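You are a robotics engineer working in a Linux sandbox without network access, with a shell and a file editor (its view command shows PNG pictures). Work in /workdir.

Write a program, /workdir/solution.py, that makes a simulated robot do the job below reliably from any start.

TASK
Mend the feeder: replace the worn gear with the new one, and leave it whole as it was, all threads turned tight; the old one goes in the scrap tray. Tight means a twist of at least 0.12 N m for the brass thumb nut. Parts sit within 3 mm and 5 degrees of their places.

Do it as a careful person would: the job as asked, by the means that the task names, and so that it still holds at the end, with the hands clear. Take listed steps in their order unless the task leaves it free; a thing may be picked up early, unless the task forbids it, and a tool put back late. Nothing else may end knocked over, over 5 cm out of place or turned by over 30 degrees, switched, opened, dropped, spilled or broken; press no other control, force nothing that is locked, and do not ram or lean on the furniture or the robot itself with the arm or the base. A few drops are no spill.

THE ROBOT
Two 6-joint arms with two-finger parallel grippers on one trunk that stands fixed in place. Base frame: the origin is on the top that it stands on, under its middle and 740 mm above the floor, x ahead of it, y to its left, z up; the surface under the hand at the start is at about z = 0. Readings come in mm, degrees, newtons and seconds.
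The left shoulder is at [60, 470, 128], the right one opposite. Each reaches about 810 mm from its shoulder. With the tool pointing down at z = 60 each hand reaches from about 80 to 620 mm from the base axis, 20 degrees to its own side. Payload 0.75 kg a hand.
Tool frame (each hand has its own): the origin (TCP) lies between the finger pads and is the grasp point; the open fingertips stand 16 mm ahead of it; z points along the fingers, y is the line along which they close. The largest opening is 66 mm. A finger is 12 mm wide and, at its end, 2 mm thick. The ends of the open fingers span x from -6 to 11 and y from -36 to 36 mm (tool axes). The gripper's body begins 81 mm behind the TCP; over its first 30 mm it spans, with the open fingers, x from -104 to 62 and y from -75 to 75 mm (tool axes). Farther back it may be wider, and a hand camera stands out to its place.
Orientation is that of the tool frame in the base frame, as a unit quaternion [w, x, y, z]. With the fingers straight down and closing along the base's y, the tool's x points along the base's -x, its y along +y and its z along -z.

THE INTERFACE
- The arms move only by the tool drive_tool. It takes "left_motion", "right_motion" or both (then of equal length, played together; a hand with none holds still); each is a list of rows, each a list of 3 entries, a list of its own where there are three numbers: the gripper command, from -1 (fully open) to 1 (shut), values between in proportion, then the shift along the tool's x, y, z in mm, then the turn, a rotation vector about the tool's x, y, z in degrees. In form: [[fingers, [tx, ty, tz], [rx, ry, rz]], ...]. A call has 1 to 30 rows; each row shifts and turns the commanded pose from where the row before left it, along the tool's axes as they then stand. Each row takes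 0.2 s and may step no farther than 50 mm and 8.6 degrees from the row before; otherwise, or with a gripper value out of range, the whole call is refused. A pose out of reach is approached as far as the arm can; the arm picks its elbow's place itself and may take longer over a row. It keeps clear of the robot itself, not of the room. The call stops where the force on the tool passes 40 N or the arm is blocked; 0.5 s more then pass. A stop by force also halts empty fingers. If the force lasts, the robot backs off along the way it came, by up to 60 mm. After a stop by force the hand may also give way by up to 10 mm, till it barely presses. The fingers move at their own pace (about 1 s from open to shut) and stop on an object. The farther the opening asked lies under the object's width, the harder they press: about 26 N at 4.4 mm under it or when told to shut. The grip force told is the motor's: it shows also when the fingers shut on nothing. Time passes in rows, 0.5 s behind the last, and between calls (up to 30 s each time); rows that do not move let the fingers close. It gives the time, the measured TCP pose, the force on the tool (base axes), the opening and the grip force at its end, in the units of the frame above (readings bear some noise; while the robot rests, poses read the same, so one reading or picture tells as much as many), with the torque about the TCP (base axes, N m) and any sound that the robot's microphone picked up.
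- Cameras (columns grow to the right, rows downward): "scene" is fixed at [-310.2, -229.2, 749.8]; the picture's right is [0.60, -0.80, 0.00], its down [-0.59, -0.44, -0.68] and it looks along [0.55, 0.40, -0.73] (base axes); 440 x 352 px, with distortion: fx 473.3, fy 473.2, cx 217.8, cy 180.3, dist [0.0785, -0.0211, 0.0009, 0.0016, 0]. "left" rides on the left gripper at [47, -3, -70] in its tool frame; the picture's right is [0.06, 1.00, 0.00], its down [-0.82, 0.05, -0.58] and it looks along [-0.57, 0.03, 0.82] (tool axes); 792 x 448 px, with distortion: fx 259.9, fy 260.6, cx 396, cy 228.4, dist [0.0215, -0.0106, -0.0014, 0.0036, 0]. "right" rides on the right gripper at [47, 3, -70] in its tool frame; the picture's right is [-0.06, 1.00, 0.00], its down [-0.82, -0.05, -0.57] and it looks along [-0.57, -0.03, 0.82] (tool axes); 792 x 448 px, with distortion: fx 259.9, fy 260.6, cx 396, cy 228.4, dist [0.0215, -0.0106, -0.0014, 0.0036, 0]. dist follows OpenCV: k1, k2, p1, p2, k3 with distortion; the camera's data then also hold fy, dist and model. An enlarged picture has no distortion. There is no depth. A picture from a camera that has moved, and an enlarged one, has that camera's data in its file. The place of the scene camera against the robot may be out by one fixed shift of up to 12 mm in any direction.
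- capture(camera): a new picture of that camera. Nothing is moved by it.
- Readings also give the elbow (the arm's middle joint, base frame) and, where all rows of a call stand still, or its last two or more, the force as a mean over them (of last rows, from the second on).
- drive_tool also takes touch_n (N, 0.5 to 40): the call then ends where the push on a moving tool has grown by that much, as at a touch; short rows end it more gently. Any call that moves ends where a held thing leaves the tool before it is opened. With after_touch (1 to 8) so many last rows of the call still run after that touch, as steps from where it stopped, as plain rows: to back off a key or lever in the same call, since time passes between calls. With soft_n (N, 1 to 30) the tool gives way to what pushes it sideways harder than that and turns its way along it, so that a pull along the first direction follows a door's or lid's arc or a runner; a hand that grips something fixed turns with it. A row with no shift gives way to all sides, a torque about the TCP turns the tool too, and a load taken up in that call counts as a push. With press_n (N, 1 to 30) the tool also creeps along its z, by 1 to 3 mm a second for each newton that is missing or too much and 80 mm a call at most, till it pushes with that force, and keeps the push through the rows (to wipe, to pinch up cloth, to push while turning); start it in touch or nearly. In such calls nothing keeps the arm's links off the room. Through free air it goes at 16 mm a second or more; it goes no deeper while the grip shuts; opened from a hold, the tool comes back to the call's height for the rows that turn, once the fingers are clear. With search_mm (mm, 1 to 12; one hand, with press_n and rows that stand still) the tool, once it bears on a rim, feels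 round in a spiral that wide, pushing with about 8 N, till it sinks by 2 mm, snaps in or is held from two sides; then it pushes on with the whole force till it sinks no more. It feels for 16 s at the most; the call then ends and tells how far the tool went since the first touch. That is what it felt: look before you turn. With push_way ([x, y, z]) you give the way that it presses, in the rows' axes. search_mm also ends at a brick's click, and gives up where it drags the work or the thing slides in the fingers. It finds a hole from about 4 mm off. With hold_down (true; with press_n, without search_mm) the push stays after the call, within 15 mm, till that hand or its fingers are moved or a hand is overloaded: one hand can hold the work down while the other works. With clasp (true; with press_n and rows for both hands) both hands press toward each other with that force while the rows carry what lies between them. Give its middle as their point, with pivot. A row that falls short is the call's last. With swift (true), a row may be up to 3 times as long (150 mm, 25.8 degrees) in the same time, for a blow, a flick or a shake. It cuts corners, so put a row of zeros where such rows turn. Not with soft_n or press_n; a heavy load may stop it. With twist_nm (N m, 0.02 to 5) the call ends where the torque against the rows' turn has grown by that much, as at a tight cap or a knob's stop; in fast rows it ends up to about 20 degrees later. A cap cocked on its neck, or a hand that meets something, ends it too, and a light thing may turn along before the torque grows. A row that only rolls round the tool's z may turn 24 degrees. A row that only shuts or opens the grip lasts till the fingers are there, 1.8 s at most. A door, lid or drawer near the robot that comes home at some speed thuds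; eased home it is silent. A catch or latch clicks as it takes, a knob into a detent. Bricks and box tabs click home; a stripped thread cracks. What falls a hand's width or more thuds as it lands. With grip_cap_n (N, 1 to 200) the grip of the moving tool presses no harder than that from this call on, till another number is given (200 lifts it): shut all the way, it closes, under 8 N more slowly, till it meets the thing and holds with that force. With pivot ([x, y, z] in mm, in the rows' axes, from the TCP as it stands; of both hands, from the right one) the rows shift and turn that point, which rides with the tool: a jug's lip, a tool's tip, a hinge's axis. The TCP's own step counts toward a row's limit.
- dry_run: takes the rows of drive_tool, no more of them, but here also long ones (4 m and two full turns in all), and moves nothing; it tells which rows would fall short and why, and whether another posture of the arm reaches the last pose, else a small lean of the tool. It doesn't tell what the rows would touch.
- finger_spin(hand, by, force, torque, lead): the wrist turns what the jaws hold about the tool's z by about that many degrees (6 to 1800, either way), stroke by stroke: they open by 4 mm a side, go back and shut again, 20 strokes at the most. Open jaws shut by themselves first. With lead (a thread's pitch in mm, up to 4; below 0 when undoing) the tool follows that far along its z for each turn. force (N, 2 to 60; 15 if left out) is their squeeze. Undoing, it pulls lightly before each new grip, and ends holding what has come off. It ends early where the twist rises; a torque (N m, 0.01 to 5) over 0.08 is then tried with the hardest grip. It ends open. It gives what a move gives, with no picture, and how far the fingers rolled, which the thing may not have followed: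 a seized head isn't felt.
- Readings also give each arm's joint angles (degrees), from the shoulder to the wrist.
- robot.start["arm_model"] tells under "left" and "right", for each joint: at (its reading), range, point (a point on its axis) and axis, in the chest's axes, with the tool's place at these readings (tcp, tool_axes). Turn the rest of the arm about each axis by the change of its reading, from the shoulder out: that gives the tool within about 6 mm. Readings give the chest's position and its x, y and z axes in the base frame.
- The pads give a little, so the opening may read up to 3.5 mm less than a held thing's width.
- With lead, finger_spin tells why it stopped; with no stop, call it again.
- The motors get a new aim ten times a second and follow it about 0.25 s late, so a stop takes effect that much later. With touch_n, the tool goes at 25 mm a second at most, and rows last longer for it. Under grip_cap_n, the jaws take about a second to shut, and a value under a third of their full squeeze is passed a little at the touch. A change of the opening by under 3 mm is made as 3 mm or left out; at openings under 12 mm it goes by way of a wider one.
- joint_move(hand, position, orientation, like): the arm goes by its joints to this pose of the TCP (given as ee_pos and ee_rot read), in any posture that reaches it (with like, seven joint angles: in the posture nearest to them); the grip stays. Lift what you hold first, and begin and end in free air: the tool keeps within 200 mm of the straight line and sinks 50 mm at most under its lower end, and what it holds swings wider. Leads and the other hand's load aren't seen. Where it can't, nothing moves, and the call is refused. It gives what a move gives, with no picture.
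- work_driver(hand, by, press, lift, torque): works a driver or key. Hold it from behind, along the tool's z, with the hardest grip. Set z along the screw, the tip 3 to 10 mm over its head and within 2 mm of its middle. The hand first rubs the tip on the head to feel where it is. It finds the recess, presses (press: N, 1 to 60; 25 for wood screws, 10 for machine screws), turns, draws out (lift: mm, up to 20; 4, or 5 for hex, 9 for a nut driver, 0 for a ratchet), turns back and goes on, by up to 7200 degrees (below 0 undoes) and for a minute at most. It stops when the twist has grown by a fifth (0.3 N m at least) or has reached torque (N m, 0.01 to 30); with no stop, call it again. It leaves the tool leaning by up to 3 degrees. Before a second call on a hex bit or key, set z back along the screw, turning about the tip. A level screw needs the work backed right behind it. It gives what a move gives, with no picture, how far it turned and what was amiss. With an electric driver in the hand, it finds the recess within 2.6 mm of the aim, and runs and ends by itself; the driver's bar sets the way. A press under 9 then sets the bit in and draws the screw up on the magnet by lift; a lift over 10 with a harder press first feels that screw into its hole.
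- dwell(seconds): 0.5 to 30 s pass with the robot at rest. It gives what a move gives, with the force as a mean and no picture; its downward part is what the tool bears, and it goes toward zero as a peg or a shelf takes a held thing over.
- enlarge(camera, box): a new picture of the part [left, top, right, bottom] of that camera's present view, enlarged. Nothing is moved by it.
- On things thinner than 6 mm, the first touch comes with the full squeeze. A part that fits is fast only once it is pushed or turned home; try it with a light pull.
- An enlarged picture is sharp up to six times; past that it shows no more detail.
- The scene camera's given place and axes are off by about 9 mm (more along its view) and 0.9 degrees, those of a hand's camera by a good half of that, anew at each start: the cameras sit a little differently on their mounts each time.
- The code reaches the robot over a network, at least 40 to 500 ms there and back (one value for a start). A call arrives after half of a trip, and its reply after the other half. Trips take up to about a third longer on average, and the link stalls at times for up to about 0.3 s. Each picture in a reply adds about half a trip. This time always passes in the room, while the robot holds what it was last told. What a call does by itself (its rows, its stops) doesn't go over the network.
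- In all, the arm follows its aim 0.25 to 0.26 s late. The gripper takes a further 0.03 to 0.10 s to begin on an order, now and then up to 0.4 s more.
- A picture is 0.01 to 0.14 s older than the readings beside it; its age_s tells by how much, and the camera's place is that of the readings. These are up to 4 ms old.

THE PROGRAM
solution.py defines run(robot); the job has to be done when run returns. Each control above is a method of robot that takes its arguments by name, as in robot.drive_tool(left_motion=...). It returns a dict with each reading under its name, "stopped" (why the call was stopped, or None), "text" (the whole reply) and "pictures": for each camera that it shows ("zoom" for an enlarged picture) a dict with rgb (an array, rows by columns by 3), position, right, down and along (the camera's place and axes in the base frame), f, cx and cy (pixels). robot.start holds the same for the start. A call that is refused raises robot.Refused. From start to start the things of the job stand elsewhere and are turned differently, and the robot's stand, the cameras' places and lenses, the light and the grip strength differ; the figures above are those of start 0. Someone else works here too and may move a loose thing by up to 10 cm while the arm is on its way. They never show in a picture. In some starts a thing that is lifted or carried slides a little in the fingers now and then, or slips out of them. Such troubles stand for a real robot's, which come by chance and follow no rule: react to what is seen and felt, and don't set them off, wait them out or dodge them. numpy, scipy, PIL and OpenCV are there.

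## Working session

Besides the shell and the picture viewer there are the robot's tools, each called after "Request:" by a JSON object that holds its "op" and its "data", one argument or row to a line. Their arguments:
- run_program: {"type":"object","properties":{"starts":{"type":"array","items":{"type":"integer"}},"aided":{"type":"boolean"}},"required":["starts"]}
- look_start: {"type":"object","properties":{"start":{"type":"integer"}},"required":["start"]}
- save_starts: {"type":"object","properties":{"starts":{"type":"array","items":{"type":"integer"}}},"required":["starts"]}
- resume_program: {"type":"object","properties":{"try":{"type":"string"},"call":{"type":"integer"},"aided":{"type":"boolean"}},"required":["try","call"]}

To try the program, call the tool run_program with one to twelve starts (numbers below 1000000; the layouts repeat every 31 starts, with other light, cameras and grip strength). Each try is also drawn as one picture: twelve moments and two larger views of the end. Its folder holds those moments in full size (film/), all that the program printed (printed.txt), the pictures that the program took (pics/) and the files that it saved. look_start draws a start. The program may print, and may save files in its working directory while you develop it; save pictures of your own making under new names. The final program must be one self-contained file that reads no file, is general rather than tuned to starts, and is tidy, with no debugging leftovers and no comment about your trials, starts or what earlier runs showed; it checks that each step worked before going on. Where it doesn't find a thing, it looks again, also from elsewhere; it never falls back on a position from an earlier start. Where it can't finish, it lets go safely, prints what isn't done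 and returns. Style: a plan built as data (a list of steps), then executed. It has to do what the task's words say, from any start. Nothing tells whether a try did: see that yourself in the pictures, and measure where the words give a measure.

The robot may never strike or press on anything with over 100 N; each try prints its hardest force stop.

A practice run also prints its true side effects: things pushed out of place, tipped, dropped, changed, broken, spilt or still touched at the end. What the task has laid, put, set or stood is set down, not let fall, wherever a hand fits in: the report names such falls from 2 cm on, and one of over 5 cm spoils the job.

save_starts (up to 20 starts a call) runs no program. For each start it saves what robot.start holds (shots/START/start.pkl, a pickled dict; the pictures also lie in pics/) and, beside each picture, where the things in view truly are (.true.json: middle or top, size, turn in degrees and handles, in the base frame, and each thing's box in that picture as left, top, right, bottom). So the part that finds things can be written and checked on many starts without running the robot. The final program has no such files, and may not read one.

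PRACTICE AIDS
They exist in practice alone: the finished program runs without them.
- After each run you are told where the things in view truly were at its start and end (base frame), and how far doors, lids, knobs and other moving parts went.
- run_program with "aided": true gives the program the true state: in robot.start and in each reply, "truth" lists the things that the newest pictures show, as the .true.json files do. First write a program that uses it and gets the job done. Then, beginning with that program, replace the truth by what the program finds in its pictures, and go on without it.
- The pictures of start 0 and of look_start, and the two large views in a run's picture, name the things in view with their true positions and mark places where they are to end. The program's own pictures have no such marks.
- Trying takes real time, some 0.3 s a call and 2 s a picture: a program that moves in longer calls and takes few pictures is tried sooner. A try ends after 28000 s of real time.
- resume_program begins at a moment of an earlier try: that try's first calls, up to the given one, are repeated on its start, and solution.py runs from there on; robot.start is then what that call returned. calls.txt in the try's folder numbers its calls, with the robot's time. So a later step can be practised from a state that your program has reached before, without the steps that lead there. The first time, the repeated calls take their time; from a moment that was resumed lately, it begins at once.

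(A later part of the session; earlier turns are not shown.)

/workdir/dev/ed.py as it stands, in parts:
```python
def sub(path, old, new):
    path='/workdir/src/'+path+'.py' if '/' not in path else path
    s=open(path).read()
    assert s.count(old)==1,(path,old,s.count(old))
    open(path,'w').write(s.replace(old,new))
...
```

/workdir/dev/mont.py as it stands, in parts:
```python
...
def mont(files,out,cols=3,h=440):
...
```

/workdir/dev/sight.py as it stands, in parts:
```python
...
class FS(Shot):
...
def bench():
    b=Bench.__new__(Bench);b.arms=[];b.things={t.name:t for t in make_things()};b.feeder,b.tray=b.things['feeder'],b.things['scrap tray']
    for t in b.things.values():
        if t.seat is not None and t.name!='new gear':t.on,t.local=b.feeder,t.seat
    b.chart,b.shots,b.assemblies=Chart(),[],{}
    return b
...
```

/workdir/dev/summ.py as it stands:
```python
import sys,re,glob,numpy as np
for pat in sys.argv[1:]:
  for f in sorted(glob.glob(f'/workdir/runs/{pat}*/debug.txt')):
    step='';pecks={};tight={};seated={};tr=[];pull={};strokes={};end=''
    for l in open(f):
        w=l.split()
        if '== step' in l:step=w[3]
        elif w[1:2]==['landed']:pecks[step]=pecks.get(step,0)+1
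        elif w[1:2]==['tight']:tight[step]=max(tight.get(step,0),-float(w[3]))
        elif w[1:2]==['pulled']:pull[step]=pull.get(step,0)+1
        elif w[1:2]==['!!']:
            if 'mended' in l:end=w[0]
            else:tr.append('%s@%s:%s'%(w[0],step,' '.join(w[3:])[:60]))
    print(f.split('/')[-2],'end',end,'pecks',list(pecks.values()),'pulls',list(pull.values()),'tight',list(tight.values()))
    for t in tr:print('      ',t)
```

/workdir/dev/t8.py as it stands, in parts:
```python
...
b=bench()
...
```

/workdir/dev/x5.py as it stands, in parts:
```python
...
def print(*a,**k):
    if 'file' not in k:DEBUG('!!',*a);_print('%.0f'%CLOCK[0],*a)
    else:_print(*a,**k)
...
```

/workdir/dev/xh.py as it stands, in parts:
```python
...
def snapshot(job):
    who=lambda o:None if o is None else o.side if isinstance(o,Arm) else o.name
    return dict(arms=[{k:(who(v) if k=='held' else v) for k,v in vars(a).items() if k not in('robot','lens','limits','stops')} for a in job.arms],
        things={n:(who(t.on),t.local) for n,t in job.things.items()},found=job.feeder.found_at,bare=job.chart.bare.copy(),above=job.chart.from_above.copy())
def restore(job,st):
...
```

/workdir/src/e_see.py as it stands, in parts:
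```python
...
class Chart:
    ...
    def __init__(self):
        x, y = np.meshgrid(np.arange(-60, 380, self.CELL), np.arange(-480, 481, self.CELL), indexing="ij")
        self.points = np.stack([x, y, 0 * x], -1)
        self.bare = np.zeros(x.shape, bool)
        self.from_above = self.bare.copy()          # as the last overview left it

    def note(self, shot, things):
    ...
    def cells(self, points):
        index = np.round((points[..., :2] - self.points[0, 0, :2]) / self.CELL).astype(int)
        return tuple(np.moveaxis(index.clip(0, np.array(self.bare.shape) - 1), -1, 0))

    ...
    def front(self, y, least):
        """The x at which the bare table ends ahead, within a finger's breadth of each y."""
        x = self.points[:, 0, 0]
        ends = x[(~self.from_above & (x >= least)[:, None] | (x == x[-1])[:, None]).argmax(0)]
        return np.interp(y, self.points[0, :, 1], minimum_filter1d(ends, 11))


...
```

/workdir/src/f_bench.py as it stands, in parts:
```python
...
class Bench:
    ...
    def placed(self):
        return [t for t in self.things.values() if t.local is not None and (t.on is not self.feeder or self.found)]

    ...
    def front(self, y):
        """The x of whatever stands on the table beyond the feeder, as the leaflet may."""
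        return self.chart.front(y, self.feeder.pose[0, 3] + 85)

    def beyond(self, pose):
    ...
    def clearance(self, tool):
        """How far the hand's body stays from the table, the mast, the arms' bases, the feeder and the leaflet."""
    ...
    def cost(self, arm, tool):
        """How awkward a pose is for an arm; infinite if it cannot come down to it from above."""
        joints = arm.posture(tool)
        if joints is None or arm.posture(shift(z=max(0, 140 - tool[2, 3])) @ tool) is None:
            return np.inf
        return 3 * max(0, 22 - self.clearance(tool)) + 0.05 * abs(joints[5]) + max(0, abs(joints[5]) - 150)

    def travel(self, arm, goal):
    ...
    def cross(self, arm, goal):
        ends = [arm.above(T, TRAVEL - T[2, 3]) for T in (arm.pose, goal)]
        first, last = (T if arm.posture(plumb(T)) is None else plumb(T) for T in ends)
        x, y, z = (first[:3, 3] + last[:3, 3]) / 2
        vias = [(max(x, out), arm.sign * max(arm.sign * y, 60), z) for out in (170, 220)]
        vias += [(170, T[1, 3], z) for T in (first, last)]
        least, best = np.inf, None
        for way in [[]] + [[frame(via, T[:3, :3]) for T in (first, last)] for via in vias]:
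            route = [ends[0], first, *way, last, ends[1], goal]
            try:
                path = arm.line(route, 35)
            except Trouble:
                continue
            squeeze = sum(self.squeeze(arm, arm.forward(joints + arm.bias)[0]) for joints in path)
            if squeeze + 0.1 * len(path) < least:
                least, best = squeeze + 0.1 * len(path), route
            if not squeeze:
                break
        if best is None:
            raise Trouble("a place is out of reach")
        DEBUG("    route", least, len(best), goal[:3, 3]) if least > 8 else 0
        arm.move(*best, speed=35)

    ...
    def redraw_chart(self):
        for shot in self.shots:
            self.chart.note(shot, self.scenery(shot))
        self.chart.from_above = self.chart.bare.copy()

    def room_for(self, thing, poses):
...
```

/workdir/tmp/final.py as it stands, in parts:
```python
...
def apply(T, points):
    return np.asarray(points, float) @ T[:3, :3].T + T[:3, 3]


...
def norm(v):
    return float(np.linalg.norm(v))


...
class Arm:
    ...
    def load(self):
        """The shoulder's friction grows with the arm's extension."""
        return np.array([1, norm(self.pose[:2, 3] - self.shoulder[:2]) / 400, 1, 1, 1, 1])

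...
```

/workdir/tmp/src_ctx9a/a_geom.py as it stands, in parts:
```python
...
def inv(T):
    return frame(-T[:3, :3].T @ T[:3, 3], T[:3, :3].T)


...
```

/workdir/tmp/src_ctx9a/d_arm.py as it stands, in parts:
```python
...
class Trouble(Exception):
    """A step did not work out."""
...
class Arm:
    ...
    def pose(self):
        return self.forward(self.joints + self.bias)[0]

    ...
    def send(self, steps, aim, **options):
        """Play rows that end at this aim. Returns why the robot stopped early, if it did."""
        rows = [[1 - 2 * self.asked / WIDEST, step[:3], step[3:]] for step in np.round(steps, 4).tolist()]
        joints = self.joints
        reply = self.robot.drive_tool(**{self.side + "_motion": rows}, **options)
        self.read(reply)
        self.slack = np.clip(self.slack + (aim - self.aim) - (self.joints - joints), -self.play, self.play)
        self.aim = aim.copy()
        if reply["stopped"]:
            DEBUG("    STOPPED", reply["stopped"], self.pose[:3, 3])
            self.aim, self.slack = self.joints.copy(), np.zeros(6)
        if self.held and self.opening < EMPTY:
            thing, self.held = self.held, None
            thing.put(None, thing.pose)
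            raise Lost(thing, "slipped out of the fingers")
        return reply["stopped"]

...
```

```bash
cd /workdir; python3 dev/summ.py 044; awk '$1>=560 && $1<=900' runs/044_start75/debug.txt | grep -v "    lower\|    pull" | cut -c1-220 | head -150
```

```text
044_start72 end 961 pecks [1, 2, 1, 1, 1] pulls [1, 1, 1, 1] tight [0.31, 0.3]
044_start73 end 1022 pecks [1, 2, 1, 1, 1] pulls [1, 1, 1, 1] tight [0.28, 0.29]
       547@11:the cover is not to be seen.
044_start74 end 1074 pecks [1, 1, 1, 1, 1] pulls [1, 1, 1, 1] tight [0.27, 0.31]
044_start75 end 1432 pecks [1, 1, 1, 1, 1] pulls [1, 1, 1, 1] tight [0.3, 0.3]
       698@10:something is in the right hand's way.
       709@10:something is in the right hand's way.
       839@10:the right arm met something on its way.
044_start76 end 873 pecks [1, 1, 1, 1, 1] pulls [1, 1, 1, 1] tight [0.3, 0.32]
044_start77 end 1174 pecks [1, 1, 1, 1, 1] pulls [1, 1, 1, 1] tight [0.27, 0.27]
       576@9:the new gear is not to be seen.
044_start78 end 1158 pecks [1, 2, 1, 1, 1] pulls [1, 1, 1, 1] tight [0.28, 0.27]
044_start79 end 1139 pecks [1, 1, 1, 1, 1] pulls [1, 1, 1, 1] tight [0.33, 0.29]
044_start80 end 938 pecks [2, 2, 1, 1, 1] pulls [1, 1, 1, 1] tight [0.29, 0.28]
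044_start81 end 1082 pecks [1, 1, 3, 1, 1] pulls [1, 1, 1, 1] tight [0.26, 0.26]
       505@9:the new gear is not to be seen.
044_start82 end 1011 pecks [1, 1, 2, 1, 1] pulls [1, 1, 1, 1] tight [0.3, 0.3]
044_start83 end 1094 pecks [1, 3, 1, 1, 1] pulls [1, 1, 1, 1] tight [0.31, 0.28]
560   feeder 0 0.94 [ 0.55 -0.36 -0.21 -0.23  0.08 -0.06] at [140.27 -59.16  -0.2 ] #95
569   take lever [-0.49  0.05  1.37  0.52 -0.18  0.03] -0.20
570   opening 11.20
574   in hand lever 0.92 [-0.34  0.07  0.32  0.11 -0.37  0.26] #96
574   place lever 13.93 (array([ 228., -360.]), np.float64(-59.999999999999986))
581   room 26.36 #97
581   in hand lever 0.86 [ 0.   -0.06  0.11  0.09 -0.09  0.05] #98
587   down lever [ 201.04 -368.8     1.14] 0.58
592   lever 5 0.98 [-0.96  0.14 -0.17 -0.26 -0.13  0.44] at [ 227.43 -358.      1.59] #99
594 == step 8 scrap ('worn gear',) call 401
594   grip cost 0.08 slant 0.01 rest 0 to False room 3.70
601   feeder 25 0.94 [-0.77  0.82 -0.22  0.18 -0.05  0.02] at [140.41 -57.14  -0.21] #100
604   feeder 0 0.90 [ 0.88 -0.28 -0.23 -0.29 -0.06 -0.07] at [140.7  -58.64  -0.23] #101
610   take worn gear [-0.28 -0.72 -0.48  0.37  0.27 -0.38] -5.60
611   opening 14.80
615   in hand worn gear 0.89 [-0.15 -0.01 -1.09  0.03 -0.55 -0.  ] #102
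618   scrap tray 25 1.00 [ 2.25  0.73 -0.42 -0.15 -0.26 -0.03] at [ 164.05 -241.58    1.15] #103
620   in hand worn gear 0.75 [-0.64  0.01  0.72  0.05 -3.09 -0.  ] #104
627   down worn gear [ 164.35 -242.97    3.72] 0.72
632   worn gear 5 0.70 [-0.59 -0.28  1.79  1.2   0.13 -0.36] at [ 163.69 -242.99    5.31] #105
632   scrap tray 5 1.00 [-0.5  -2.07 -0.99  0.09 -0.02 -0.4 ] at [ 165.95 -242.56    0.17] #106
634 == step 9 fit ('new gear',) call 431
634   grip cost 0.27 slant 0.00 rest 0 to False room 91.73
644   new gear 25 0.97 [-1.07 -0.8  -0.56 -0.07  0.02  0.32] at [192.45 204.01  11.83] #107
648   new gear 6 0.75 [ 0.91 -0.22 -1.09  0.04  0.02  0.38] at [193.37 203.82  10.75] #108
653   take new gear [-0.34 -0.66  0.76 -0.49 -0.4  -0.01] -0.90
654   opening 14.60
656   in hand new gear 0.92 [-0.56  0.1  -0.09  0.08 -0.69 -0.  ] #109
660   feeder 25 0.96 [-15.86  -2.59   0.31   0.37   0.03  -5.43] at [124.69 -56.19   0.31] #110
663   feeder 0 0.92 [ 0.81 -1.42  0.85 -0.14 -0.07  0.14] at [124.66 -59.95   0.85] #111
663   in hand new gear 0.82 [-0.    0.   -0.01 -0.06  0.13 -0.  ] #112
670   feeder 0.00 0.91 [-0.2   0.7  -0.65  0.05  0.05  0.07] at [124.59 -58.64  -0.65] #113
670   aim (0, 0) [-0.09  0.41 -2.03  0.19  0.06  0.12]
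678   feeder 0.00 0.93 [ 0.15  0.11  0.06  0.08  0.05 -0.03] at [124.92 -58.81   0.06] #114
678   in hand new gear 0.80 [ 0.08 -0.03 -0.19  0.1  -0.21  0.  ] #115
678   landed [ 0.03 -0.06  0.3  -0.68 -0.58 -0.16] 12.20 
683   feeder 0.00 0.93 [-0.33 -0.08 -0.01  0.09 -0.   -0.02] at [124.71 -59.24  -0.01] #116
683   new gear 5 0.52 [ 0.24 -0.9   0.65 -0.12  0.12 -0.73] at [124.61 -58.72  59.16] #117
683   seated [ -0.26   0.95   1.16   0.71  -1.27 179.79]
685 == step 10 fit ('lever',) call 474
685   grip cost 184.36 slant 16.00 rest 0 to 0.00 room 41.79
695   lever 25 0.97 [-2.03 -0.63  1.28  0.03 -0.35  0.31] at [ 225.85 -356.57    2.87] #118
697     TEXT right hand out of reach, approached as far as the arm can: row 4 (row 4: the arm would meet the robot's body; short by 7.0 mm and 0.0 degrees)
698     TEXT right hand out of reach, approached as far as the arm can: row 1 (row 1: the arm would meet the robot's body; short by 13.0 mm and 2.0 degrees)
698     settle 1 blocked [  2.98   3.29 -16.46   0.2   -0.21   0.63]
698 !! Trouble: something is in the right hand's way.
702   grip cost 236.31 slant 16.00 rest 0 to 0.00 room 41.19
706   lever 25 0.97 [ 0.2   0.66  0.36 -0.   -0.26 -0.07] at [ 226.52 -356.41    3.23] #119
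708     TEXT right hand out of reach, approached as far as the arm can: row 3 (row 3: the arm would meet the robot's body; short by 4.0 mm and 0.0 degrees)
709     TEXT right hand out of reach, approached as far as the arm can: row 1 (row 1: the arm would meet the robot's body; short by 19.0 mm and 3.0 degrees)
709     settle 1 blocked [  8.1    5.03 -27.3   -0.27   0.26   0.13]
709 !! Trouble: something is in the right hand's way.
713   grip cost 252.15 slant 0.00 rest 0 to 0.00 room 34.88
714     route 44.34 5 [ 192.73 -376.48   90.59]
717   lever 25 0.97 [-0.98  0.46 -0.4  -0.25  0.41 -0.07] at [ 226.42 -355.33    2.83] #120
723     settle 3  [ 1.68  0.92  1.88 -0.8   1.06  0.22]
723   lever 6 0.95 [ 1.44 -0.13 -0.25  0.21  0.08 -0.24] at [ 227.04 -356.64    2.58] #121
731     settle 4 blocked [-2.16 -0.58  1.05  0.17 -0.06  0.09]
731   take lever [-2.16 -0.58  1.05  0.17 -0.06  0.09] -1.60
733   opening 11.10
736   place lever 17.70 (array([ 240., -396.]), np.float64(-59.999999999999986))
736     route 150.23 7 [ 234.66 -404.86   96.44]
740   room 39.15 #122
743     settle 1 blocked [11.44  6.86 -6.57 -0.47  3.15 -0.02]
746     TEXT right hand out of reach, approached as far as the arm can: row 1 (row 1: the arm would meet the robot's body; short by 8.0 mm and 1.0 degrees)
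752   down lever [ 211.51 -409.94    5.75] 1.34
759   identify lever [  0.92   0.92   0.16   0.19   0.52   0.52   0.34   0.34 135.96 135.96  -5.72  -0.19   9.28   9.28  51.54  51.54] [ 243.12 -398.25    1.9 ] 0.86 #123
759   lever 3 0.98 [-0.05  0.21 -0.36 -0.14 -0.03 -0.02] at [ 243.28 -398.1     1.94] #124
759     route 196.21 5 [ 225.39 -403.44  128.16]
764   lever 10 0.99 [-0.93  0.69  1.08  0.13 -0.24 -0.08] at [ 243.43 -396.95    3.02] #125
764   grip cost 105.06 slant 16.00 rest 0 to 0.00 room 48.51
765     route 283.16 5 [ 226.5  -406.42   87.04]
768   lever 25 0.99 [-1.05 -0.16 -0.1  -0.1  -0.14 -0.24] at [ 242.77 -396.12    2.91] #126
772     settle 2 blocked [-0.03  0.28  2.38 -0.81  1.83  0.2 ]
772   lever 6 0.99 [ 1.91 -0.69 -0.38 -0.1  -0.28 -0.22] at [ 243.09 -398.12    2.54] #127
782   take lever [-0.94  0.13  1.12  0.25 -0.43  0.09] -2.60
783   opening 11.20
787   place lever 19.38 (array([  48., -276.]), np.float64(29.999999999999996))
787     route 426.85 7 [  55.82 -279.54   95.42]
795   room 24.79 #128
799     settle 2 blocked [ 3.01  3.24  1.32 -2.85 -1.1  -0.02]
803   down lever [  46.51 -286.14    0.58] 3.01
811   identify lever [  0.93   0.93   0.38   0.38   0.21   0.33   0.63   0.63 160.14 160.14 -15.92 -15.92 -29.69   6.5   63.84  63.84] [  48.33 -272.2    -0.4 ] 0.82 #129
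811   lever 3 0.99 [-0.18  0.14 -0.21 -0.15 -0.07  0.01] at [  48.11 -272.17   -0.38] #130
815   lever 10 0.94 [-0.98  0.38  0.97 -0.07 -0.   -0.09] at [  47.07 -272.33    0.59] #131
815   grip cost 1.61 slant 0.00 rest 0 to False room 25.12
819   lever 25 0.98 [ 1.23 -0.   -0.47 -0.13 -0.03 -0.25] at [  48.13 -271.72    0.12] #132
824     settle 2 blocked [ 2.58  6.63  3.33 -1.77 -0.53 -0.18]
824   lever 6 0.98 [ 1.06 -0.97 -0.34 -0.11 -0.2  -0.12] at [  49.54 -272.03   -0.21] #133
826     settle 2 blocked [-0.56 -3.61  1.58 -0.95 -0.02 -0.08]
832     settle 4 blocked [ 0.62 -1.06  1.67 -0.25  0.03 -0.13]
832   take lever [ 0.62 -1.06  1.67 -0.25  0.03 -0.13] -3.50
833   opening 11.20
836   in hand lever 0.91 [ 1.06  0.1   0.17 -0.06  0.4   0.52] #134
839     TEXT stops so far: 1, the hardest at 40 N | stopped in row 12 (right hand): the force on the tool passed its limit at 40 N (the readings are from after the stop); the commanded pose is now the measured one
839     STOPPED stopped in row 12 (right hand): the force on the tool passed its limit at 40 N (the readings are from after the stop); the commanded pose is now the measured one [116.83 -55.6   99.78]
839 !! Trouble: the right arm met something on its way.
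840     TEXT stops so far: 1, the hardest at 40 N
843     TEXT stops so far: 1, the hardest at 40 N
845     TEXT stops so far: 1, the hardest at 40 N
845   feeder 25 0.94 [12.74  8.49  0.    0.33  0.05  4.56] at [139.31 -55.58   0.01] #135
847     TEXT stops so far: 1, the hardest at 40 N
848     TEXT stops so far: 1, the hardest at 40 N
848   feeder 0 0.95 [ 0.81 -0.34  0.9  -0.16  0.05 -0.11] at [139.68 -58.34   0.91] #136
848   in hand lever 0.91 [ 0.23 -0.02 -0.15  0.04  0.43 -0.25] #137
851     TEXT stops so far: 1, the hardest at 40 N
852     TEXT stops so far: 1, the hardest at 40 N
852   feeder 0.00 0.95 [ 0.33 -0.41 -0.62 -0.15 -0.08 -0.04] at [140.42 -57.92  -0.62] #138
852   aim (0, 0) [-0.05 -0.47  0.32 -0.35 -0.03 -0.13]
853     TEXT stops so far: 1, the hardest at 40 N
854     TEXT stops so far: 1, the hardest at 40 N
855     TEXT stops so far: 1, the hardest at 40 N
856     TEXT stops so far: 1, the hardest at 40 N
857     TEXT stops so far: 1, the hardest at 40 N
858     TEXT stops so far: 1, the hardest at 40 N
858     TEXT stops so far: 1, the hardest at 40 N
859     TEXT stops so far: 1, the hardest at 40 N
859   feeder 0.00 0.79 [ 0.53  0.24  0.19  0.07  0.04 -0.02] at [140.77 -56.9    0.19] #139
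859   in hand lever 0.91 [ 0.02 -0.01  0.02  0.01  0.67 -0.04] #140
859   landed [ 0.04 -0.17  0.05 -1.65  0.05  0.18] 12.30 
861     TEXT stops so far: 1, the hardest at 40 N
863     TEXT stops so far: 1, the hardest at 40 N
865     TEXT stops so far: 1, the hardest at 40 N
865   feeder 0.00 0.93 [-1.   -0.06 -0.2  -0.05  0.1   0.06] at [139.9  -57.08  -0.2 ] #141
865   lever 5 0.97 [ 0.27 -0.07 -0.5   0.49 -0.27 -0.06] at [164.49 -43.42  57.54] #142
865   seated [ 0.16 -0.19 -0.46 -1.14 -0.12  0.14]
867     TEXT stops so far: 1, the hardest at 40 N
867 == step 11 fit ('cover',) call 610
867   grip cost 4.85 slant 0.00 rest 0 to False room 16.20
869     TEXT stops so far: 1, the hardest at 40 N
872     TEXT stops so far: 1, the hardest at 40 N
872   cover 25 1.00 [-0.52 -0.98  0.15 -0.02 -0.22  0.34] at [  84.43 -191.82   -1.42] #143
874     TEXT stops so far: 1, the hardest at 40 N
875     TEXT stops so far: 1, the hardest at 40 N
876     TEXT stops so far: 1, the hardest at 40 N
877     TEXT stops so far: 1, the hardest at 40 N
877   cover 6 0.89 [-0.07 -0.26  0.25 -0.05  0.26  0.07] at [  84.69 -191.89   -1.18] #144
880     TEXT stops so far: 1, the hardest at 40 N
881     TEXT stops so far: 1, the hardest at 40 N
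882     TEXT stops so far: 1, the hardest at 40 N
883     TEXT stops so far: 1, the hardest at 40 N
884     TEXT stops so far: 1, the hardest at 40 N
885     TEXT stops so far: 1, the hardest at 40 N
885   take cover [ 0.12 -0.66 -0.27  0.1  -0.1   0.36] -5.30
886     TEXT stops so far: 1, the hardest at 40 N
886   opening 12.80
888     TEXT stops so far: 1, the hardest at 40 N
889     TEXT stops so far: 1, the hardest at 40 N
889   in hand cover 0.83 [ 0.83 -0.16 -0.54  0.11 -0.47  0.14] #145
894     TEXT stops so far: 1, the hardest at 40 N
```

View /workdir/runs/044_start75/film.png

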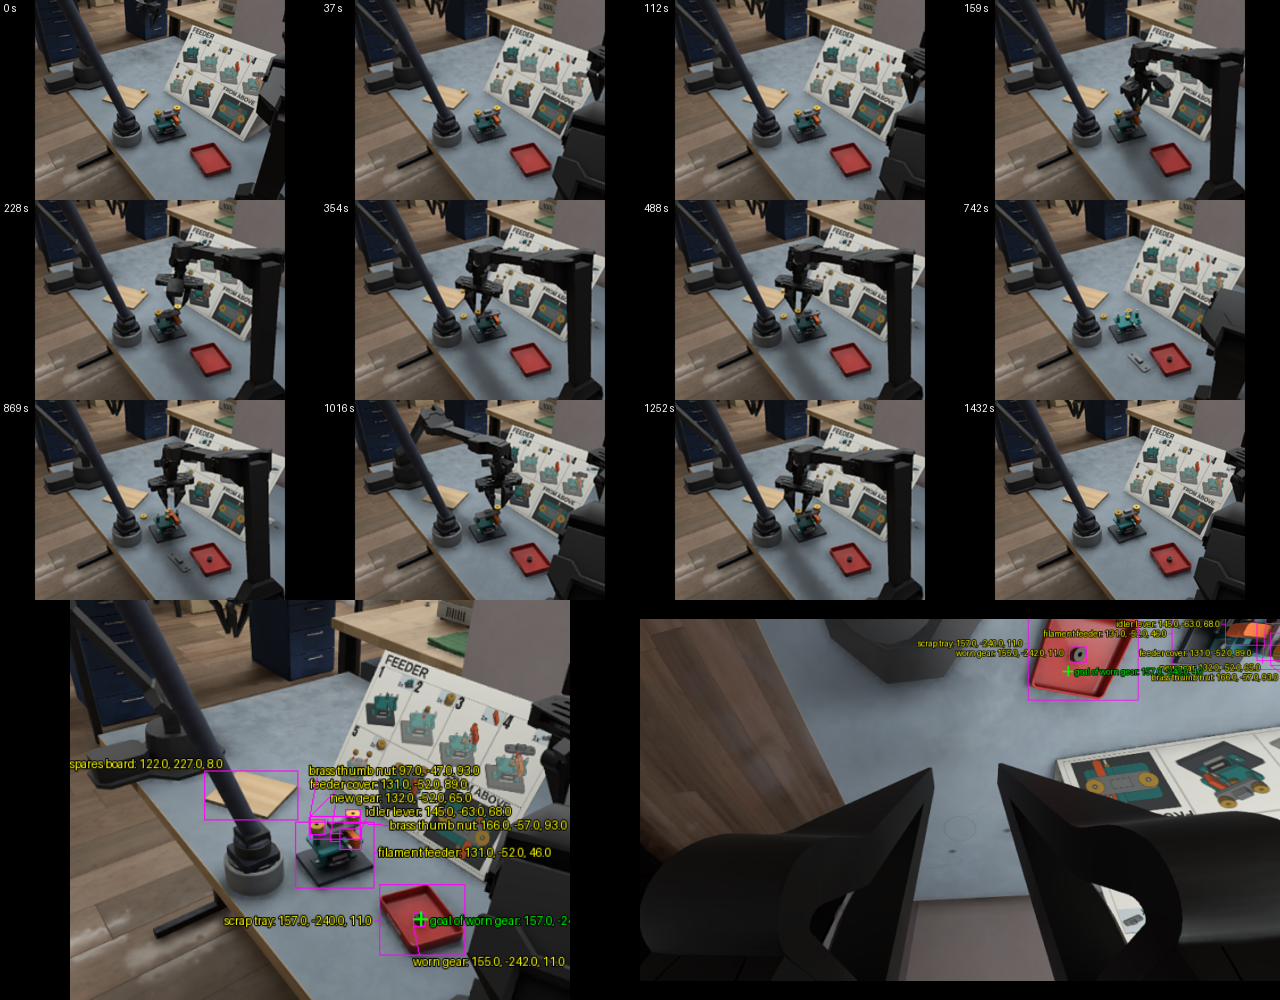

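```bash
cd /workdir; awk '{t=substr($2,2)+0} t>=812 && t<=850' runs/044_start75/trace.txt | cut -c1-260; python3 - <<'E'
import pickle,numpy as np
S=pickle.load(open('/workdir/runs/044_start75/state.pkl','rb'))
print(S['start']['arm_model']['right'])
E
```

```text
563 t814.8 r n7 g0.18 [64.0, -16.3, 47.4, -0.2, 0.5, -2.2] p[59.6, -308.2, 132.5] q[88.7, -34.6, 139.4, 1.2, 77.2, 4.8] F[-1.3, 4.6, 2.6] T[-0.27, -0.06, 0.02] w27.0/0 
565 t816.2 r n1 g0.18 [0.0, 0.0, 0.0, 0.0, 0.0, 0.0] p[59.6, -308.1, 131.9] q[88.7, -34.6, 139.5, 1.2, 77.0, 4.8] F[-1.0, 3.9, 1.9] T[-0.15, -0.08, -0.02] w27.0/0 
566 t819.1 r n11 g0.18 [-9.9, 30.6, 40.4, -0.4, 0.4, -36.8] p[42.0, -298.8, 92.6] q[94.7, -28.5, 143.8, 1.2, 67.2, -25.9] F[1.3, 6.0, 0.6] T[-0.23, -0.08, 0.02] w27.0/0 
568 t821.5 r n6 g0.18 [7.1, -0.3, 37.9, -0.5, 0.9, 0.6] p[45.3, -309.0, 57.1] q[93.7, -26.1, 149.9, 1.5, 58.8, -27.1] F[-0.2, 0.1, 5.6] T[-0.26, -0.11, 0.06] w27.0/0 
569 t822.6 r n2 g0.18 [-21.3, -8.6, 6.7, 1.6, -4.3, 0.3] p[42.1, -289.4, 48.5] q[93.8, -23.4, 150.0, 2.1, 52.0, -26.9] F[0.9, -0.7, 3.6] T[-0.3, -0.09, 0.11] w27.0/0 
570 t823.6 r n2 g0.18 [-2.8, -3.8, 3.3, -0.2, 1.5, -0.0] p[42.7, -288.6, 42.3] q[93.9, -20.5, 149.3, 1.7, 51.9, -26.5] F[0.7, -6.3, 0.8] T[-0.31, 0.09, -0.02] w27.0/0 
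572 t825.2 r n2 g0.18 [-3.0, -5.1, 2.6, -0.0, 0.7, -0.0] p[45.0, -283.0, 39.6] q[93.4, -18.4, 148.2, 1.4, 51.5, -26.9] F[0.1, -6.3, 1.3] T[-0.32, 0.05, -0.12] w27.0/0 
573 t826.3 r n2 g0.18 [-1.3, -2.1, -1.8, -0.0, 0.5, 0.5] p[47.0, -278.5, 40.8] q[92.9, -17.6, 147.2, 1.1, 51.9, -27.0] F[-1.0, -3.7, -3.7] T[0.28, 0.08, -0.06] w27.0/0 
574 t827.8 r n4 g0.18 [13.0, 6.7, 15.1, -0.7, 1.4, 0.1] p[47.7, -289.4, 30.5] q[92.9, -17.5, 149.8, 1.1, 49.9, -26.8] F[0.8, 1.0, 4.5] T[-0.29, 0.0, -0.03] w27.0/0 
575 t828.9 r n2 g0.18 [-5.1, -0.5, 4.3, 0.3, -1.2, 0.1] p[46.6, -285.2, 25.8] q[93.2, -16.4, 150.0, 1.2, 47.6, -26.3] F[0.7, 0.6, 4.6] T[-0.3, -0.07, 0.08] w27.0/0 
576 t830.0 r n2 g0.18 [-0.2, -0.7, 1.3, -0.2, 0.8, -0.5] p[46.5, -287.4, 22.2] q[93.2, -15.3, 150.1, 1.3, 47.6, -26.9] F[0.7, -3.4, 0.6] T[-0.01, 0.07, -0.04] w27.0/0 
577 t831.1 r n2 g0.18 [-5.6, -2.8, -1.8, 0.2, -0.4, 0.2] p[45.9, -282.9, 23.3] q[93.4, -14.7, 149.2, 1.1, 47.7, -26.4] F[0.1, -5.7, 1.7] T[-0.17, 0.09, -0.02] w27.0/0 
578 t832.2 r n2 g0.18 [-1.0, -1.4, -1.1, -0.1, 0.4, 0.1] p[46.1, -281.2, 24.0] q[93.3, -14.5, 148.9, 1.1, 47.9, -26.6] F[-1.6, -3.7, -3.5] T[0.31, -0.03, -0.02] w27.0/0 
579 t833.3 r n1 g1.00 [0.0, 0.0, 0.0, 0.0, 0.0, 0.0] p[46.1, -281.0, 24.2] q[93.3, -14.5, 148.8, 1.1, 47.9, -26.7] F[0.0, -4.4, 0.1] T[0.17, -0.05, 0.03] w11.2/33 
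580 t834.5 r n2 g1.00 [-2.4, -1.2, -5.0, 0.1, 0.0, 0.0] p[46.9, -278.3, 28.3] q[93.2, -14.5, 147.7, 0.9, 49.3, -26.1] F[0.2, -3.0, -3.1] T[0.32, -0.03, 0.01] w11.2/33 
581 t835.8 r n3 g1.00 [-10.8, -5.0, -17.5, 0.3, -0.4, 0.1] p[45.3, -266.8, 42.8] q[93.4, -14.8, 144.3, 1.0, 53.1, -26.2] F[0.0, 0.9, -7.7] T[0.29, 0.01, 0.05] w11.2/34 
583 t839.3 r n14 g1.00 [-233.4, -139.3, -38.1, 1.3, -0.5, 48.1] p[111.6, -63.7, 94.6] q[82.9, 15.8, 95.0, -0.2, 72.0, 0.0] F[2.0, 7.3, 2.5] T[-0.3, 0.13, 0.02] w11.2/33 stopped in row 12 (right hand): the force on the tool passed its limit at 40 N (the reading
584 t840.1 l n1 g0.19 [0.0, 0.0, 0.0, 0.0, 0.0, 0.0] p[195.5, 407.3, 307.9] q[26.4, -38.4, 107.5, -1.1, 108.4, 26.3] F[0.5, 0.1, -0.9] T[-0.01, 0.03, 0.02] w26.7/0 
585 t842.7 r n9 g1.00 [-0.1, 1.6, -41.3, -0.1, -0.7, -0.2] p[110.0, -63.0, 129.4] q[82.9, 13.7, 91.1, 0.1, 77.8, 0.0] F[0.4, 0.9, -5.5] T[0.29, -0.14, 0.0] w11.2/33 
586 t844.6 r n6 g1.00 [-13.0, -33.2, -28.6, -1.3, -0.6, 10.9] p[142.1, -53.6, 164.2] q[78.1, 14.3, 83.3, 1.6, 83.8, 5.4] F[1.8, 6.6, 2.4] T[-0.26, 0.13, 0.02] w11.2/32 
588 t847.2 r n6 g1.00 [-10.4, -14.0, 44.1, 0.4, 0.8, -4.5] p[156.6, -47.6, 125.7] q[76.6, 17.4, 86.3, 1.1, 77.7, -0.2] F[-0.4, 1.1, 3.5] T[-0.24, 0.14, -0.05] w11.2/33 
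589 t848.3 r n2 g1.00 [-0.0, 0.4, 6.7, -0.5, 0.2, 0.0] p[157.7, -47.6, 119.3] q[76.5, 17.8, 87.0, 1.2, 76.6, -0.5] F[-0.4, 0.9, 3.6] T[-0.29, -0.04, 0.03] w11.2/33 
{'at': [25.07, -15.67, 0.0, 80.89, -0.06, 115.45, 25.1], 'range': [[-175.0, 175.0], [-104.0, 70.0], [0.0, 0.0], [2.0, 178.0], [-175.0, 175.0], [-105.0, 126.0], [-175.0, 175.0]], 'point': [[60.0, -470.0, -48.0], [60.0, -470.0, 0.0], [60.0, -470.0, 0.0], [38.5, -480.0, 305.0], [203.0, -403.1, 388.8], [285.2, -364.6, 430.7], [284.2, -365.2, 326.0]], 'axis': [[0.0, 0.0, 1.0], [-0.4237, 0.9058, 0.0], [0.0, 0.0, 0.0], [-0.4237, 0.9058, 0.0], [0.8224, 0.3847, 0.4192], [-0.4234, 0.906, -0.0009], [-0.0102, -0.0057, -0.9999]], 'slides': [False, False, False, False, False, False, False], 'tcp': [283.3, -365.8, 231.0], 'tool_axes': [[-1.0, 0.0017, 0.0094], [0.0017, 1.0, -0.0058], [-0.0094, -0.0057, -0.9999]]}
```

```bash
cd /workdir; awk '{t=substr($2,2)+0} t>=685 && t<=724' runs/044_start75/trace.txt | cut -c1-200; grep -l "out of reach" runs/0[34]*/debug.txt; grep -h "out of reach" runs/0[34]*/debug.txt | cut -c1-170 | head -30; grep -h "  place " runs/04[134]*/debug.txt | python3 -c "
import sys,re,numpy as np
P=[]
for l in sys.stdin:
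    m=re.search(r'place (.*?) ([\d.]+) \(array\(\[ *(-?[\d.]+), *(-?[\d.]+)',l)
    if m:P.append((min(np.hypot(float(m[3])-60,abs(float(m[4]))-470),999),float(m[2]),float(m[3]),float(m[4]),m[1]))
P.sort();print(len(P));[print(p) for p in P[:14]]
print(sorted([p[1] for p in P])[-20:])"; grep -c "    route" runs/04[34]*/debug.txt; grep -h "grip cost" runs/04[34]*/debug.txt | awk '$4>15' | cut -c1-100
```

```text
475 t686.5 r n1 g0.30 [0.0, 0.0, 0.0, 0.0, 0.0, 0.0] p[185.4, -397.2, 301.7] q[27.4, -37.3, 108.2, 2.1, 110.3, 26.8] F[-0.2, 1.5, 0.3] T[-0.03, -0.1, -0.06] w22.8/0 
476 t691.3 l n20 g0.19 [309.7, 261.3, -195.8, -1.7, -1.7, -108.7] p[196.0, 406.8, 305.0] q[26.6, -38.2, 107.9, -1.3, 108.3, 26.3] F[-0.3, -1.4, -5.0] T[-0.01, -0.19, 0.06] w26.7/0 
477 t694.7 r n13 g0.30 [29.4, 7.6, 221.3, 2.0, -14.6, -28.5] p[168.5, -392.0, 80.0] q[37.3, -51.9, 158.4, -1.2, 60.3, 8.1] F[-0.8, -1.2, 4.9] T[-0.07, 0.26, -0.03] w22.8/0 
479 t696.6 r n5 g0.30 [-0.3, 2.6, 34.1, -0.1, -0.0, -0.4] p[172.4, -387.2, 60.6] q[38.2, -47.5, 160.9, -1.6, 53.5, 9.5] F[-0.6, -1.8, 4.9] T[-0.12, 0.32, -0.03] w22.8/0 
480 t697.5 r n2 g0.30 [1.5, 0.9, 12.7, -0.5, -1.7, -0.3] p[172.3, -387.3, 60.4] q[38.2, -47.5, 161.0, -1.6, 53.5, 9.5] F[-0.4, -1.9, 5.2] T[-0.12, 0.27, -0.07] w22.8/0 
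481 t698.5 l n1 g0.19 [0.0, 0.0, 0.0, 0.0, 0.0, 0.0] p[196.2, 406.7, 306.1] q[26.5, -38.2, 107.7, -1.2, 108.3, 26.3] F[0.0, -0.4, -2.3] T[-0.01, -0.14, 0.01] w26.7/0 
482 t699.3 r n1 g0.30 [0.0, 0.0, 0.0, 0.0, 0.0, 0.0] p[172.2, -386.4, 59.9] q[38.2, -47.4, 161.1, -1.4, 53.1, 8.8] F[-1.3, 0.5, 4.6] T[-0.25, 0.18, 0.03] w22.8/0 
483 t701.9 r n9 g0.30 [-11.0, 3.7, -35.7, -0.4, -0.8, -0.2] p[171.1, -385.1, 92.2] q[38.9, -51.1, 155.8, -1.2, 62.1, 9.4] F[2.0, 0.0, -4.9] T[0.2, -0.26, 0.06] w22.8/0 
484 t703.0 r n1 g0.30 [0.0, 0.0, 0.0, 0.0, 0.0, 0.0] p[171.2, -385.0, 92.5] q[38.9, -51.1, 155.8, -1.2, 62.1, 9.4] F[2.4, -0.3, -5.1] T[0.23, -0.2, -0.03] w22.8/0 
485 t706.2 r n12 g0.30 [9.2, -1.3, 11.3, 0.3, -0.1, -0.1] p[165.8, -387.3, 88.0] q[39.8, -53.6, 157.6, -1.4, 61.7, 9.9] F[0.2, 0.1, 3.8] T[-0.07, 0.24, -0.04] w22.8/0 
487 t708.0 r n6 g0.30 [8.7, -4.2, 36.4, 0.5, 0.9, 0.5] p[168.0, -388.6, 71.6] q[38.8, -51.2, 160.0, -1.4, 57.4, 9.4] F[-1.5, -0.5, 5.3] T[-0.22, 0.19, -0.04] w22.8/0 
488 t708.9 r n2 g0.30 [6.0, -1.7, 17.3, -0.3, -2.7, 0.1] p[167.9, -388.7, 71.4] q[38.8, -51.1, 160.0, -1.4, 57.4, 9.4] F[-2.1, -1.1, 5.0] T[-0.18, 0.22, 0.0] w22.8/0 
489 t709.8 l n1 g0.19 [0.0, 0.0, 0.0, 0.0, 0.0, 0.0] p[196.0, 406.8, 307.1] q[26.5, -38.3, 107.5, -1.2, 108.4, 26.3] F[0.9, -0.9, -0.7] T[0.0, -0.08, 0.01] w26.7/0 
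490 t710.7 r n1 g0.30 [0.0, 0.0, 0.0, 0.0, 0.0, 0.0] p[167.8, -388.8, 71.1] q[38.8, -51.1, 160.1, -1.4, 57.4, 9.4] F[-2.1, -1.1, 4.2] T[-0.17, 0.2, -0.01] w22.8/0 
491 t713.2 r n9 g0.30 [-21.1, 4.4, -28.4, -0.2, -0.6, -0.1] p[175.4, -380.3, 99.6] q[40.1, -50.3, 154.2, -1.9, 62.4, 10.8] F[-0.8, -1.8, -4.3] T[0.19, -0.19, 0.04] w22.8/0 
492 t714.3 r n1 g0.30 [0.0, 0.0, 0.0, 0.0, 0.0, 0.0] p[175.5, -380.3, 99.8] q[40.1, -50.3, 154.1, -1.9, 62.4, 10.8] F[0.4, -1.8, -4.5] T[0.25, -0.2, 0.01] w22.8/0 
493 t717.0 r n10 g0.30 [-11.6, -5.7, 25.4, 0.3, 16.1, 1.0] p[175.7, -387.3, 87.7] q[34.2, -35.4, 148.9, 1.0, 68.7, 4.6] F[4.4, 3.6, 1.7] T[-0.04, 0.28, -0.05] w22.8/0 
495 t719.2 r n5 g0.30 [10.4, 1.3, 33.4, 0.2, 1.1, -0.3] p[166.8, -391.2, 56.3] q[35.3, -33.1, 154.4, 0.9, 61.4, 5.1] F[0.2, -0.4, 4.2] T[-0.21, 0.17, 0.08] w22.8/0 
496 t720.4 r n2 g0.30 [-16.8, 2.2, 4.8, -0.3, -3.8, -0.2] p[179.8, -380.3, 50.2] q[35.9, -30.8, 154.4, 0.8, 55.7, 5.9] F[-0.4, -1.3, 3.5] T[-0.07, 0.31, -0.04] w22.8/0 
497 t721.5 r n2 g0.30 [-2.1, -0.1, 2.3, -0.1, 0.8, -0.2] p[180.7, -381.0, 47.1] q[35.6, -29.5, 154.4, 0.9, 55.1, 4.9] F[-3.7, -1.7, 0.3] T[-0.2, 0.13, 0.06] w22.8/0 
498 t722.6 r n2 g0.30 [-2.0, 1.3, 0.5, -0.1, 1.0, 0.4] p[180.7, -379.1, 44.9] q[35.6, -27.9, 153.9, 1.3, 55.2, 5.1] F[-4.5, -1.7, -0.1] T[-0.16, 0.07, 0.07] w22.8/0 
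runs/035_start3/debug.txt
runs/044_start75/debug.txt
904     TEXT left hand out of reach, approached as far as the arm can: row 12 (row 12: joint 6 at its end (1 is at the shoulder); short by 2.0 mm and 6.0 degrees)
905     TEXT left hand out of reach, approached as far as the arm can: row 1 (row 1: joint 6 at its end (1 is at the shoulder); short by 1.0 mm and 6.0 degrees)
976     TEXT left hand out of reach, approached as far as the arm can: row 26 (row 26: joint 6 at its end (1 is at the shoulder); short by 4.0 mm and 3.0 degrees)
977     TEXT left hand out of reach, approached as far as the arm can: row 1 (row 1: joint 6 at its end (1 is at the shoulder); short by 7.0 mm and 5.0 degrees)
1018     TEXT left hand out of reach, approached as far as the arm can: row 3 (row 3: joint 6 at its end (1 is at the shoulder); short by 6.0 mm and 5.0 degrees)
1019     TEXT left hand out of reach, approached as far as the arm can: row 1 (row 1: joint 6 at its end (1 is at the shoulder); short by 4.0 mm and 6.0 degrees)
1020     TEXT left hand out of reach, approached as far as the arm can: row 1 (row 1: joint 6 at its end (1 is at the shoulder); short by 7.0 mm and 8.0 degrees)
1030     TEXT left hand out of reach, approached as far as the arm can: row 12 (row 12: joint 6 at its end (1 is at the shoulder); short by 1.0 mm and 4.0 degrees)
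1031     TEXT left hand out of reach, approached as far as the arm can: row 1 (row 1: joint 6 at its end (1 is at the shoulder); short by 2.0 mm and 5.0 degrees)
1032     TEXT left hand out of reach, approached as far as the arm can: row 1 (row 1: joint 6 at its end (1 is at the shoulder); short by 8.0 mm and 5.0 degrees)
1033     TEXT left hand out of reach, approached as far as the arm can: row 1 (row 1: joint 6 at its end (1 is at the shoulder); short by 7.0 mm and 6.0 degrees)
697     TEXT right hand out of reach, approached as far as the arm can: row 4 (row 4: the arm would meet the robot's body; short by 7.0 mm and 0.0 degrees)
698     TEXT right hand out of reach, approached as far as the arm can: row 1 (row 1: the arm would meet the robot's body; short by 13.0 mm and 2.0 degrees)
708     TEXT right hand out of reach, approached as far as the arm can: row 3 (row 3: the arm would meet the robot's body; short by 4.0 mm and 0.0 degrees)
709     TEXT right hand out of reach, approached as far as the arm can: row 1 (row 1: the arm would meet the robot's body; short by 19.0 mm and 3.0 degrees)
746     TEXT right hand out of reach, approached as far as the arm can: row 1 (row 1: the arm would meet the robot's body; short by 8.0 mm and 1.0 degrees)
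63
(np.float64(190.8821626030049), 13.26, 216.0, 360.0, 'cover')
(np.float64(191.38442987871298), 15.56, 168.0, 312.0, 'cover')
(np.float64(194.3707796969493), 19.38, 48.0, -276.0, 'lever')
(np.float64(194.49421585229726), 16.24, 228.0, 372.0, 'cover')
(np.float64(194.6175737183053), 17.7, 240.0, -396.0, 'lever')
(np.float64(198.04039991880444), 13.22, 216.0, -348.0, 'cover')
(np.float64(200.80836635957178), 13.93, 228.0, -360.0, 'lever')
(np.float64(205.65018842685265), 13.49, 216.0, 336.0, 'lever')
(np.float64(205.65018842685265), 14.13, 216.0, 336.0, 'cover')
(np.float64(218.0), 15.63, 60.0, 252.0, 'cover')
(np.float64(230.62523712724936), 12.94, 228.0, -312.0, 'lever')
(np.float64(239.70815588961506), 11.54, 216.0, -288.0, 'lever')
(np.float64(247.68528418135784), 11.55, 228.0, 288.0, 'lever')
(np.float64(254.0944706206729), 9.06, 168.0, -240.0, 'cover')
[11.55, 11.96, 12.94, 13.22, 13.22, 13.22, 13.26, 13.49, 13.8, 13.93, 14.13, 14.52, 15.56, 15.63, 16.11, 16.24, 16.78, 17.24, 17.7, 19.38]
runs/043_start63/debug.txt:0
runs/043_start67/debug.txt:0
runs/043_start71/debug.txt:4
runs/044_start72/debug.txt:0
runs/044_start73/debug.txt:1
runs/044_start74/debug.txt:0
runs/044_start75/debug.txt:7
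runs/044_start76/debug.txt:0
runs/044_start77/debug.txt:5
runs/044_start78/debug.txt:0
runs/044_start79/debug.txt:0
runs/044_start80/debug.txt:0
runs/044_start81/debug.txt:0
runs/044_start82/debug.txt:0
runs/044_start83/debug.txt:0
570   grip cost 26.80 slant 0.00 rest 0 to False room 27.94
728   grip cost 30.56 slant 0.00 rest 0 to False room 16.16
619   grip cost 105.96 slant 0.00 rest 0 to False room 28.77
685   grip cost 184.36 slant 16.00 rest 0 to 0.00 room 41.79
702   grip cost 236.31 slant 16.00 rest 0 to 0.00 room 41.19
713   grip cost 252.15 slant 0.00 rest 0 to 0.00 room 34.88
764   grip cost 105.06 slant 16.00 rest 0 to 0.00 room 48.51
454   grip cost 70.18 slant 0.03 rest 0 to False room 3.40
728   grip cost 44.65 slant 0.00 rest 0 to False room 11.65
630   grip cost 16.77 slant 0.00 rest 0 to False room 21.61
829   grip cost 50.09 slant 0.00 rest 0 to False room 15.89
```

```bash
cd /workdir; PYTHONPATH=dev python3 - <<'E'
from ed import *
sub('d_arm','''            self.aim, self.slack = self.joints.copy(), np.zeros(6)
        if self.held''','''            self.aim, self.slack = self.joints.copy(), np.zeros(6)
        elif "out of reach" in reply["text"]:                            # the remaining rows were not played
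            self.aim, self.slack = self.joints + self.sag, np.zeros(6)
            raise Trouble(f"a place is out of the {self.side} arm's reach")
        if self.held''')
sub('f_bench','''        return self.chart.front(y, self.feeder.pose[0, 3] + 85)
''','''        feeder = self.feeder.pose if self.feeder.found_at is None else self.feeder.found_at
        return self.chart.front(y, feeder[0, 3] + 85)
''')
sub('f_bench','''        self.chart.from_above = self.chart.bare.copy()
''','''        self.chart.low = self.chart.bare.copy()
        for thing in (thing for thing in self.placed() if thing.on is None):
            off = np.abs(apply(inv(thing.centre), self.chart.points))
            self.chart.low |= (off < np.ptp(thing.shape.corners, axis=0) / 2 + 18).all(-1)
''')
sub('e_see','''        self.from_above = self.bare.copy()          # as the last overview left it
''','''        self.low = self.bare.copy()                 # bare at the last overview, or taken by a known thing
''')
sub('e_see','~self.from_above &','~self.low &')
sub('f_bench','''        return 3 * max(0, 22 - self.clearance(tool)) + 0.05 * abs(joints[5]) + max(0, abs(joints[5]) - 150)
''','''        cramped = 10 * max(0, joints[2] - 152) + 0.05 * abs(joints[5]) + max(0, abs(joints[5]) - 150)
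        return 3 * max(0, 22 - self.clearance(tool)) + cramped
''')
sub('f_bench','''        least, best = np.inf, None
        for index in np.argsort(awkward):''','''        for arm in arms:
            awkward += 0.2 * (260 - np.linalg.norm(poses[:, :2, 3] - arm.shoulder[:2], axis=1)).clip(0)
        least, best = np.inf, None
        for index in np.argsort(awkward):''')
E
sed -i 's/job.chart.from_above/job.chart.low/g' dev/xh.py; grep -n from_above -r src dev/*.py; cat dev/t12.py; cat dev/sight.py; sed -n 1,200p src/d_arm.py | grep -n "sag"
```

```text
from sight import *
ims=[]
for f in sorted(glob.glob('/workdir/runs/041*/debug.txt')):
    run=f.split('/')[-2];L=load(run);S=pickle.load(open(f.replace('debug.txt','state.pkl'),'rb'))['steps'][2]['job']
    idx=[int(l.split('#')[-1]) for l in open(f) if ' overview #' in l][:6];b=bench()
    for n,(on,l) in S['things'].items():
        if on is None:b.things[n].local=l
    for i in idx:
        sh=FS(L[i]);sh.arm.table_tint=S['arms'][L[i]['h']=='right']['table_tint'];b.chart.note(sh,b.scenery(sh))
    im=np.stack([S['bare'],b.chart.bare,b.chart.bare],-1).astype(np.uint8)*255
    ims.append(cv2.resize(im[::-1,::-1],None,fx=2,fy=2,interpolation=cv2.INTER_NEAREST))
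    bad=0
    for l in open(f):
        w=l.split()
        if w[1:2]==['room']:
            e=L[int(w[-1][1:])];sh=FS(e);sh.arm.table_tint=S['arms'][e['h']=='right']['table_tint'];ch=Chart();ch.bare[:]=True
            ch.note(sh,[(sh.fingers,inv(e['cam']))]+[(b.things[n].shape,T) for n,T in e['things'].items()])
            c=(sh.eye@e['things'][e['held']])[:2,3];near=np.linalg.norm(ch.points[...,:2]-c,axis=-1)<25
            print((~ch.bare&near).sum(),end=' ')
    print(run)
mont(ims,'/workdir/tmp/m.png',3,220)
from lib import *
DEBUG=lambda *a:None
class FA:
    def __init__(s,e):s.camera=e['cam'];s.side=e['h'];s.table_tint=np.zeros(2)
class FS(Shot):
    def __init__(s,e):
        s.view=V(e);s.arm=FA(e);s.fingers=finger_shape(round(e['w']));s._eye=e['pose']@e['cam']
    @property
    def eye(s):return s._eye
def bench():
    b=Bench.__new__(Bench);b.arms=[];b.things={t.name:t for t in make_things()};b.feeder,b.tray=b.things['feeder'],b.things['scrap tray']
    for t in b.things.values():
        if t.seat is not None and t.name!='new gear':t.on,t.local=b.feeder,t.seat
    b.chart,b.shots,b.assemblies=Chart(),[],{}
    return b
if __name__=='__main__':
    L=load(sys.argv[1]);b=bench()
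    for i in sys.argv[2:]:
        sh=FS(L[int(i)]);thing=b.feeder;shape=b.assembly()
        others=b.scenery(sh,[thing,b.tray]+[t for t in b.things.values() if t.on is thing])
        for spot in sh.spots(thing)[:3]:
            guesses=[inv(sh.eye)@shift(*spot)@turn(z=yaw)@shift(*-thing.middle) for yaw in range(0,360,15)]
            t=time.time();sw=sh.view.sweep(shape,guesses,(0.7*thing.radius+4)*sh.view.f/apply(guesses[0],shape.middle)[2],others,2)
            print(i,spot,[(round(s,2),round(heading(sh.eye@p)),(sh.eye@p)[:3,3].round().tolist()) for s,p in sw[:4]],time.time()-t)
            seen,share,_=sh.view.locate(shape,guesses,0.7*thing.radius+4,[10,10,10,3,3,8],others,shift(*thing.middle),keep=1)
            print('   ',share,(sh.eye@seen)[:3,3],heading(sh.eye@seen),thing.middle,thing.radius)
46:        self.sag = np.zeros(6)                                           # aim minus reading in the band's middle
139:            self.aim, self.slack = self.joints + self.sag, np.zeros(6)
```

```bash
cd /workdir; cat > dev/t14.py <<'E'
from sight import *
ims=[]
for f in sorted(glob.glob('/workdir/runs/04[34]*/debug.txt')):
    run=f.split('/')[-2];L=load(run);S=pickle.load(open(f.replace('debug.txt','state.pkl'),'rb'))['steps'][2]['job']
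    idx=[int(l.split('#')[-1]) for l in open(f) if ' overview #' in l][:6];b=bench()
    for n,(on,l) in S['things'].items():
        if on is None:b.things[n].local=l
    for i in idx:
        sh=FS(L[i]);sh.arm.table_tint=S['arms'][L[i]['h']=='right']['table_tint'];b.shots.append(sh)
    b.redraw_chart()
    im=np.stack([b.chart.low,b.chart.bare,b.chart.bare],-1).astype(np.uint8)*255
    ys=b.chart.points[0,:,1];fr=b.front(ys);c=b.chart.cells(np.c_[fr,ys]);im[c]=(0,200,0)
    im=cv2.resize(im[::-1,::-1],None,fx=2,fy=2,interpolation=cv2.INTER_NEAREST);cv2.putText(im,run[4:],(200,210),0,0.5,(0,0,255),1)
    ims.append(im)
mont(ims,'/workdir/tmp/m.png',3,220)
E
cd dev; python3 t14.py
```

```text
(no output)
```

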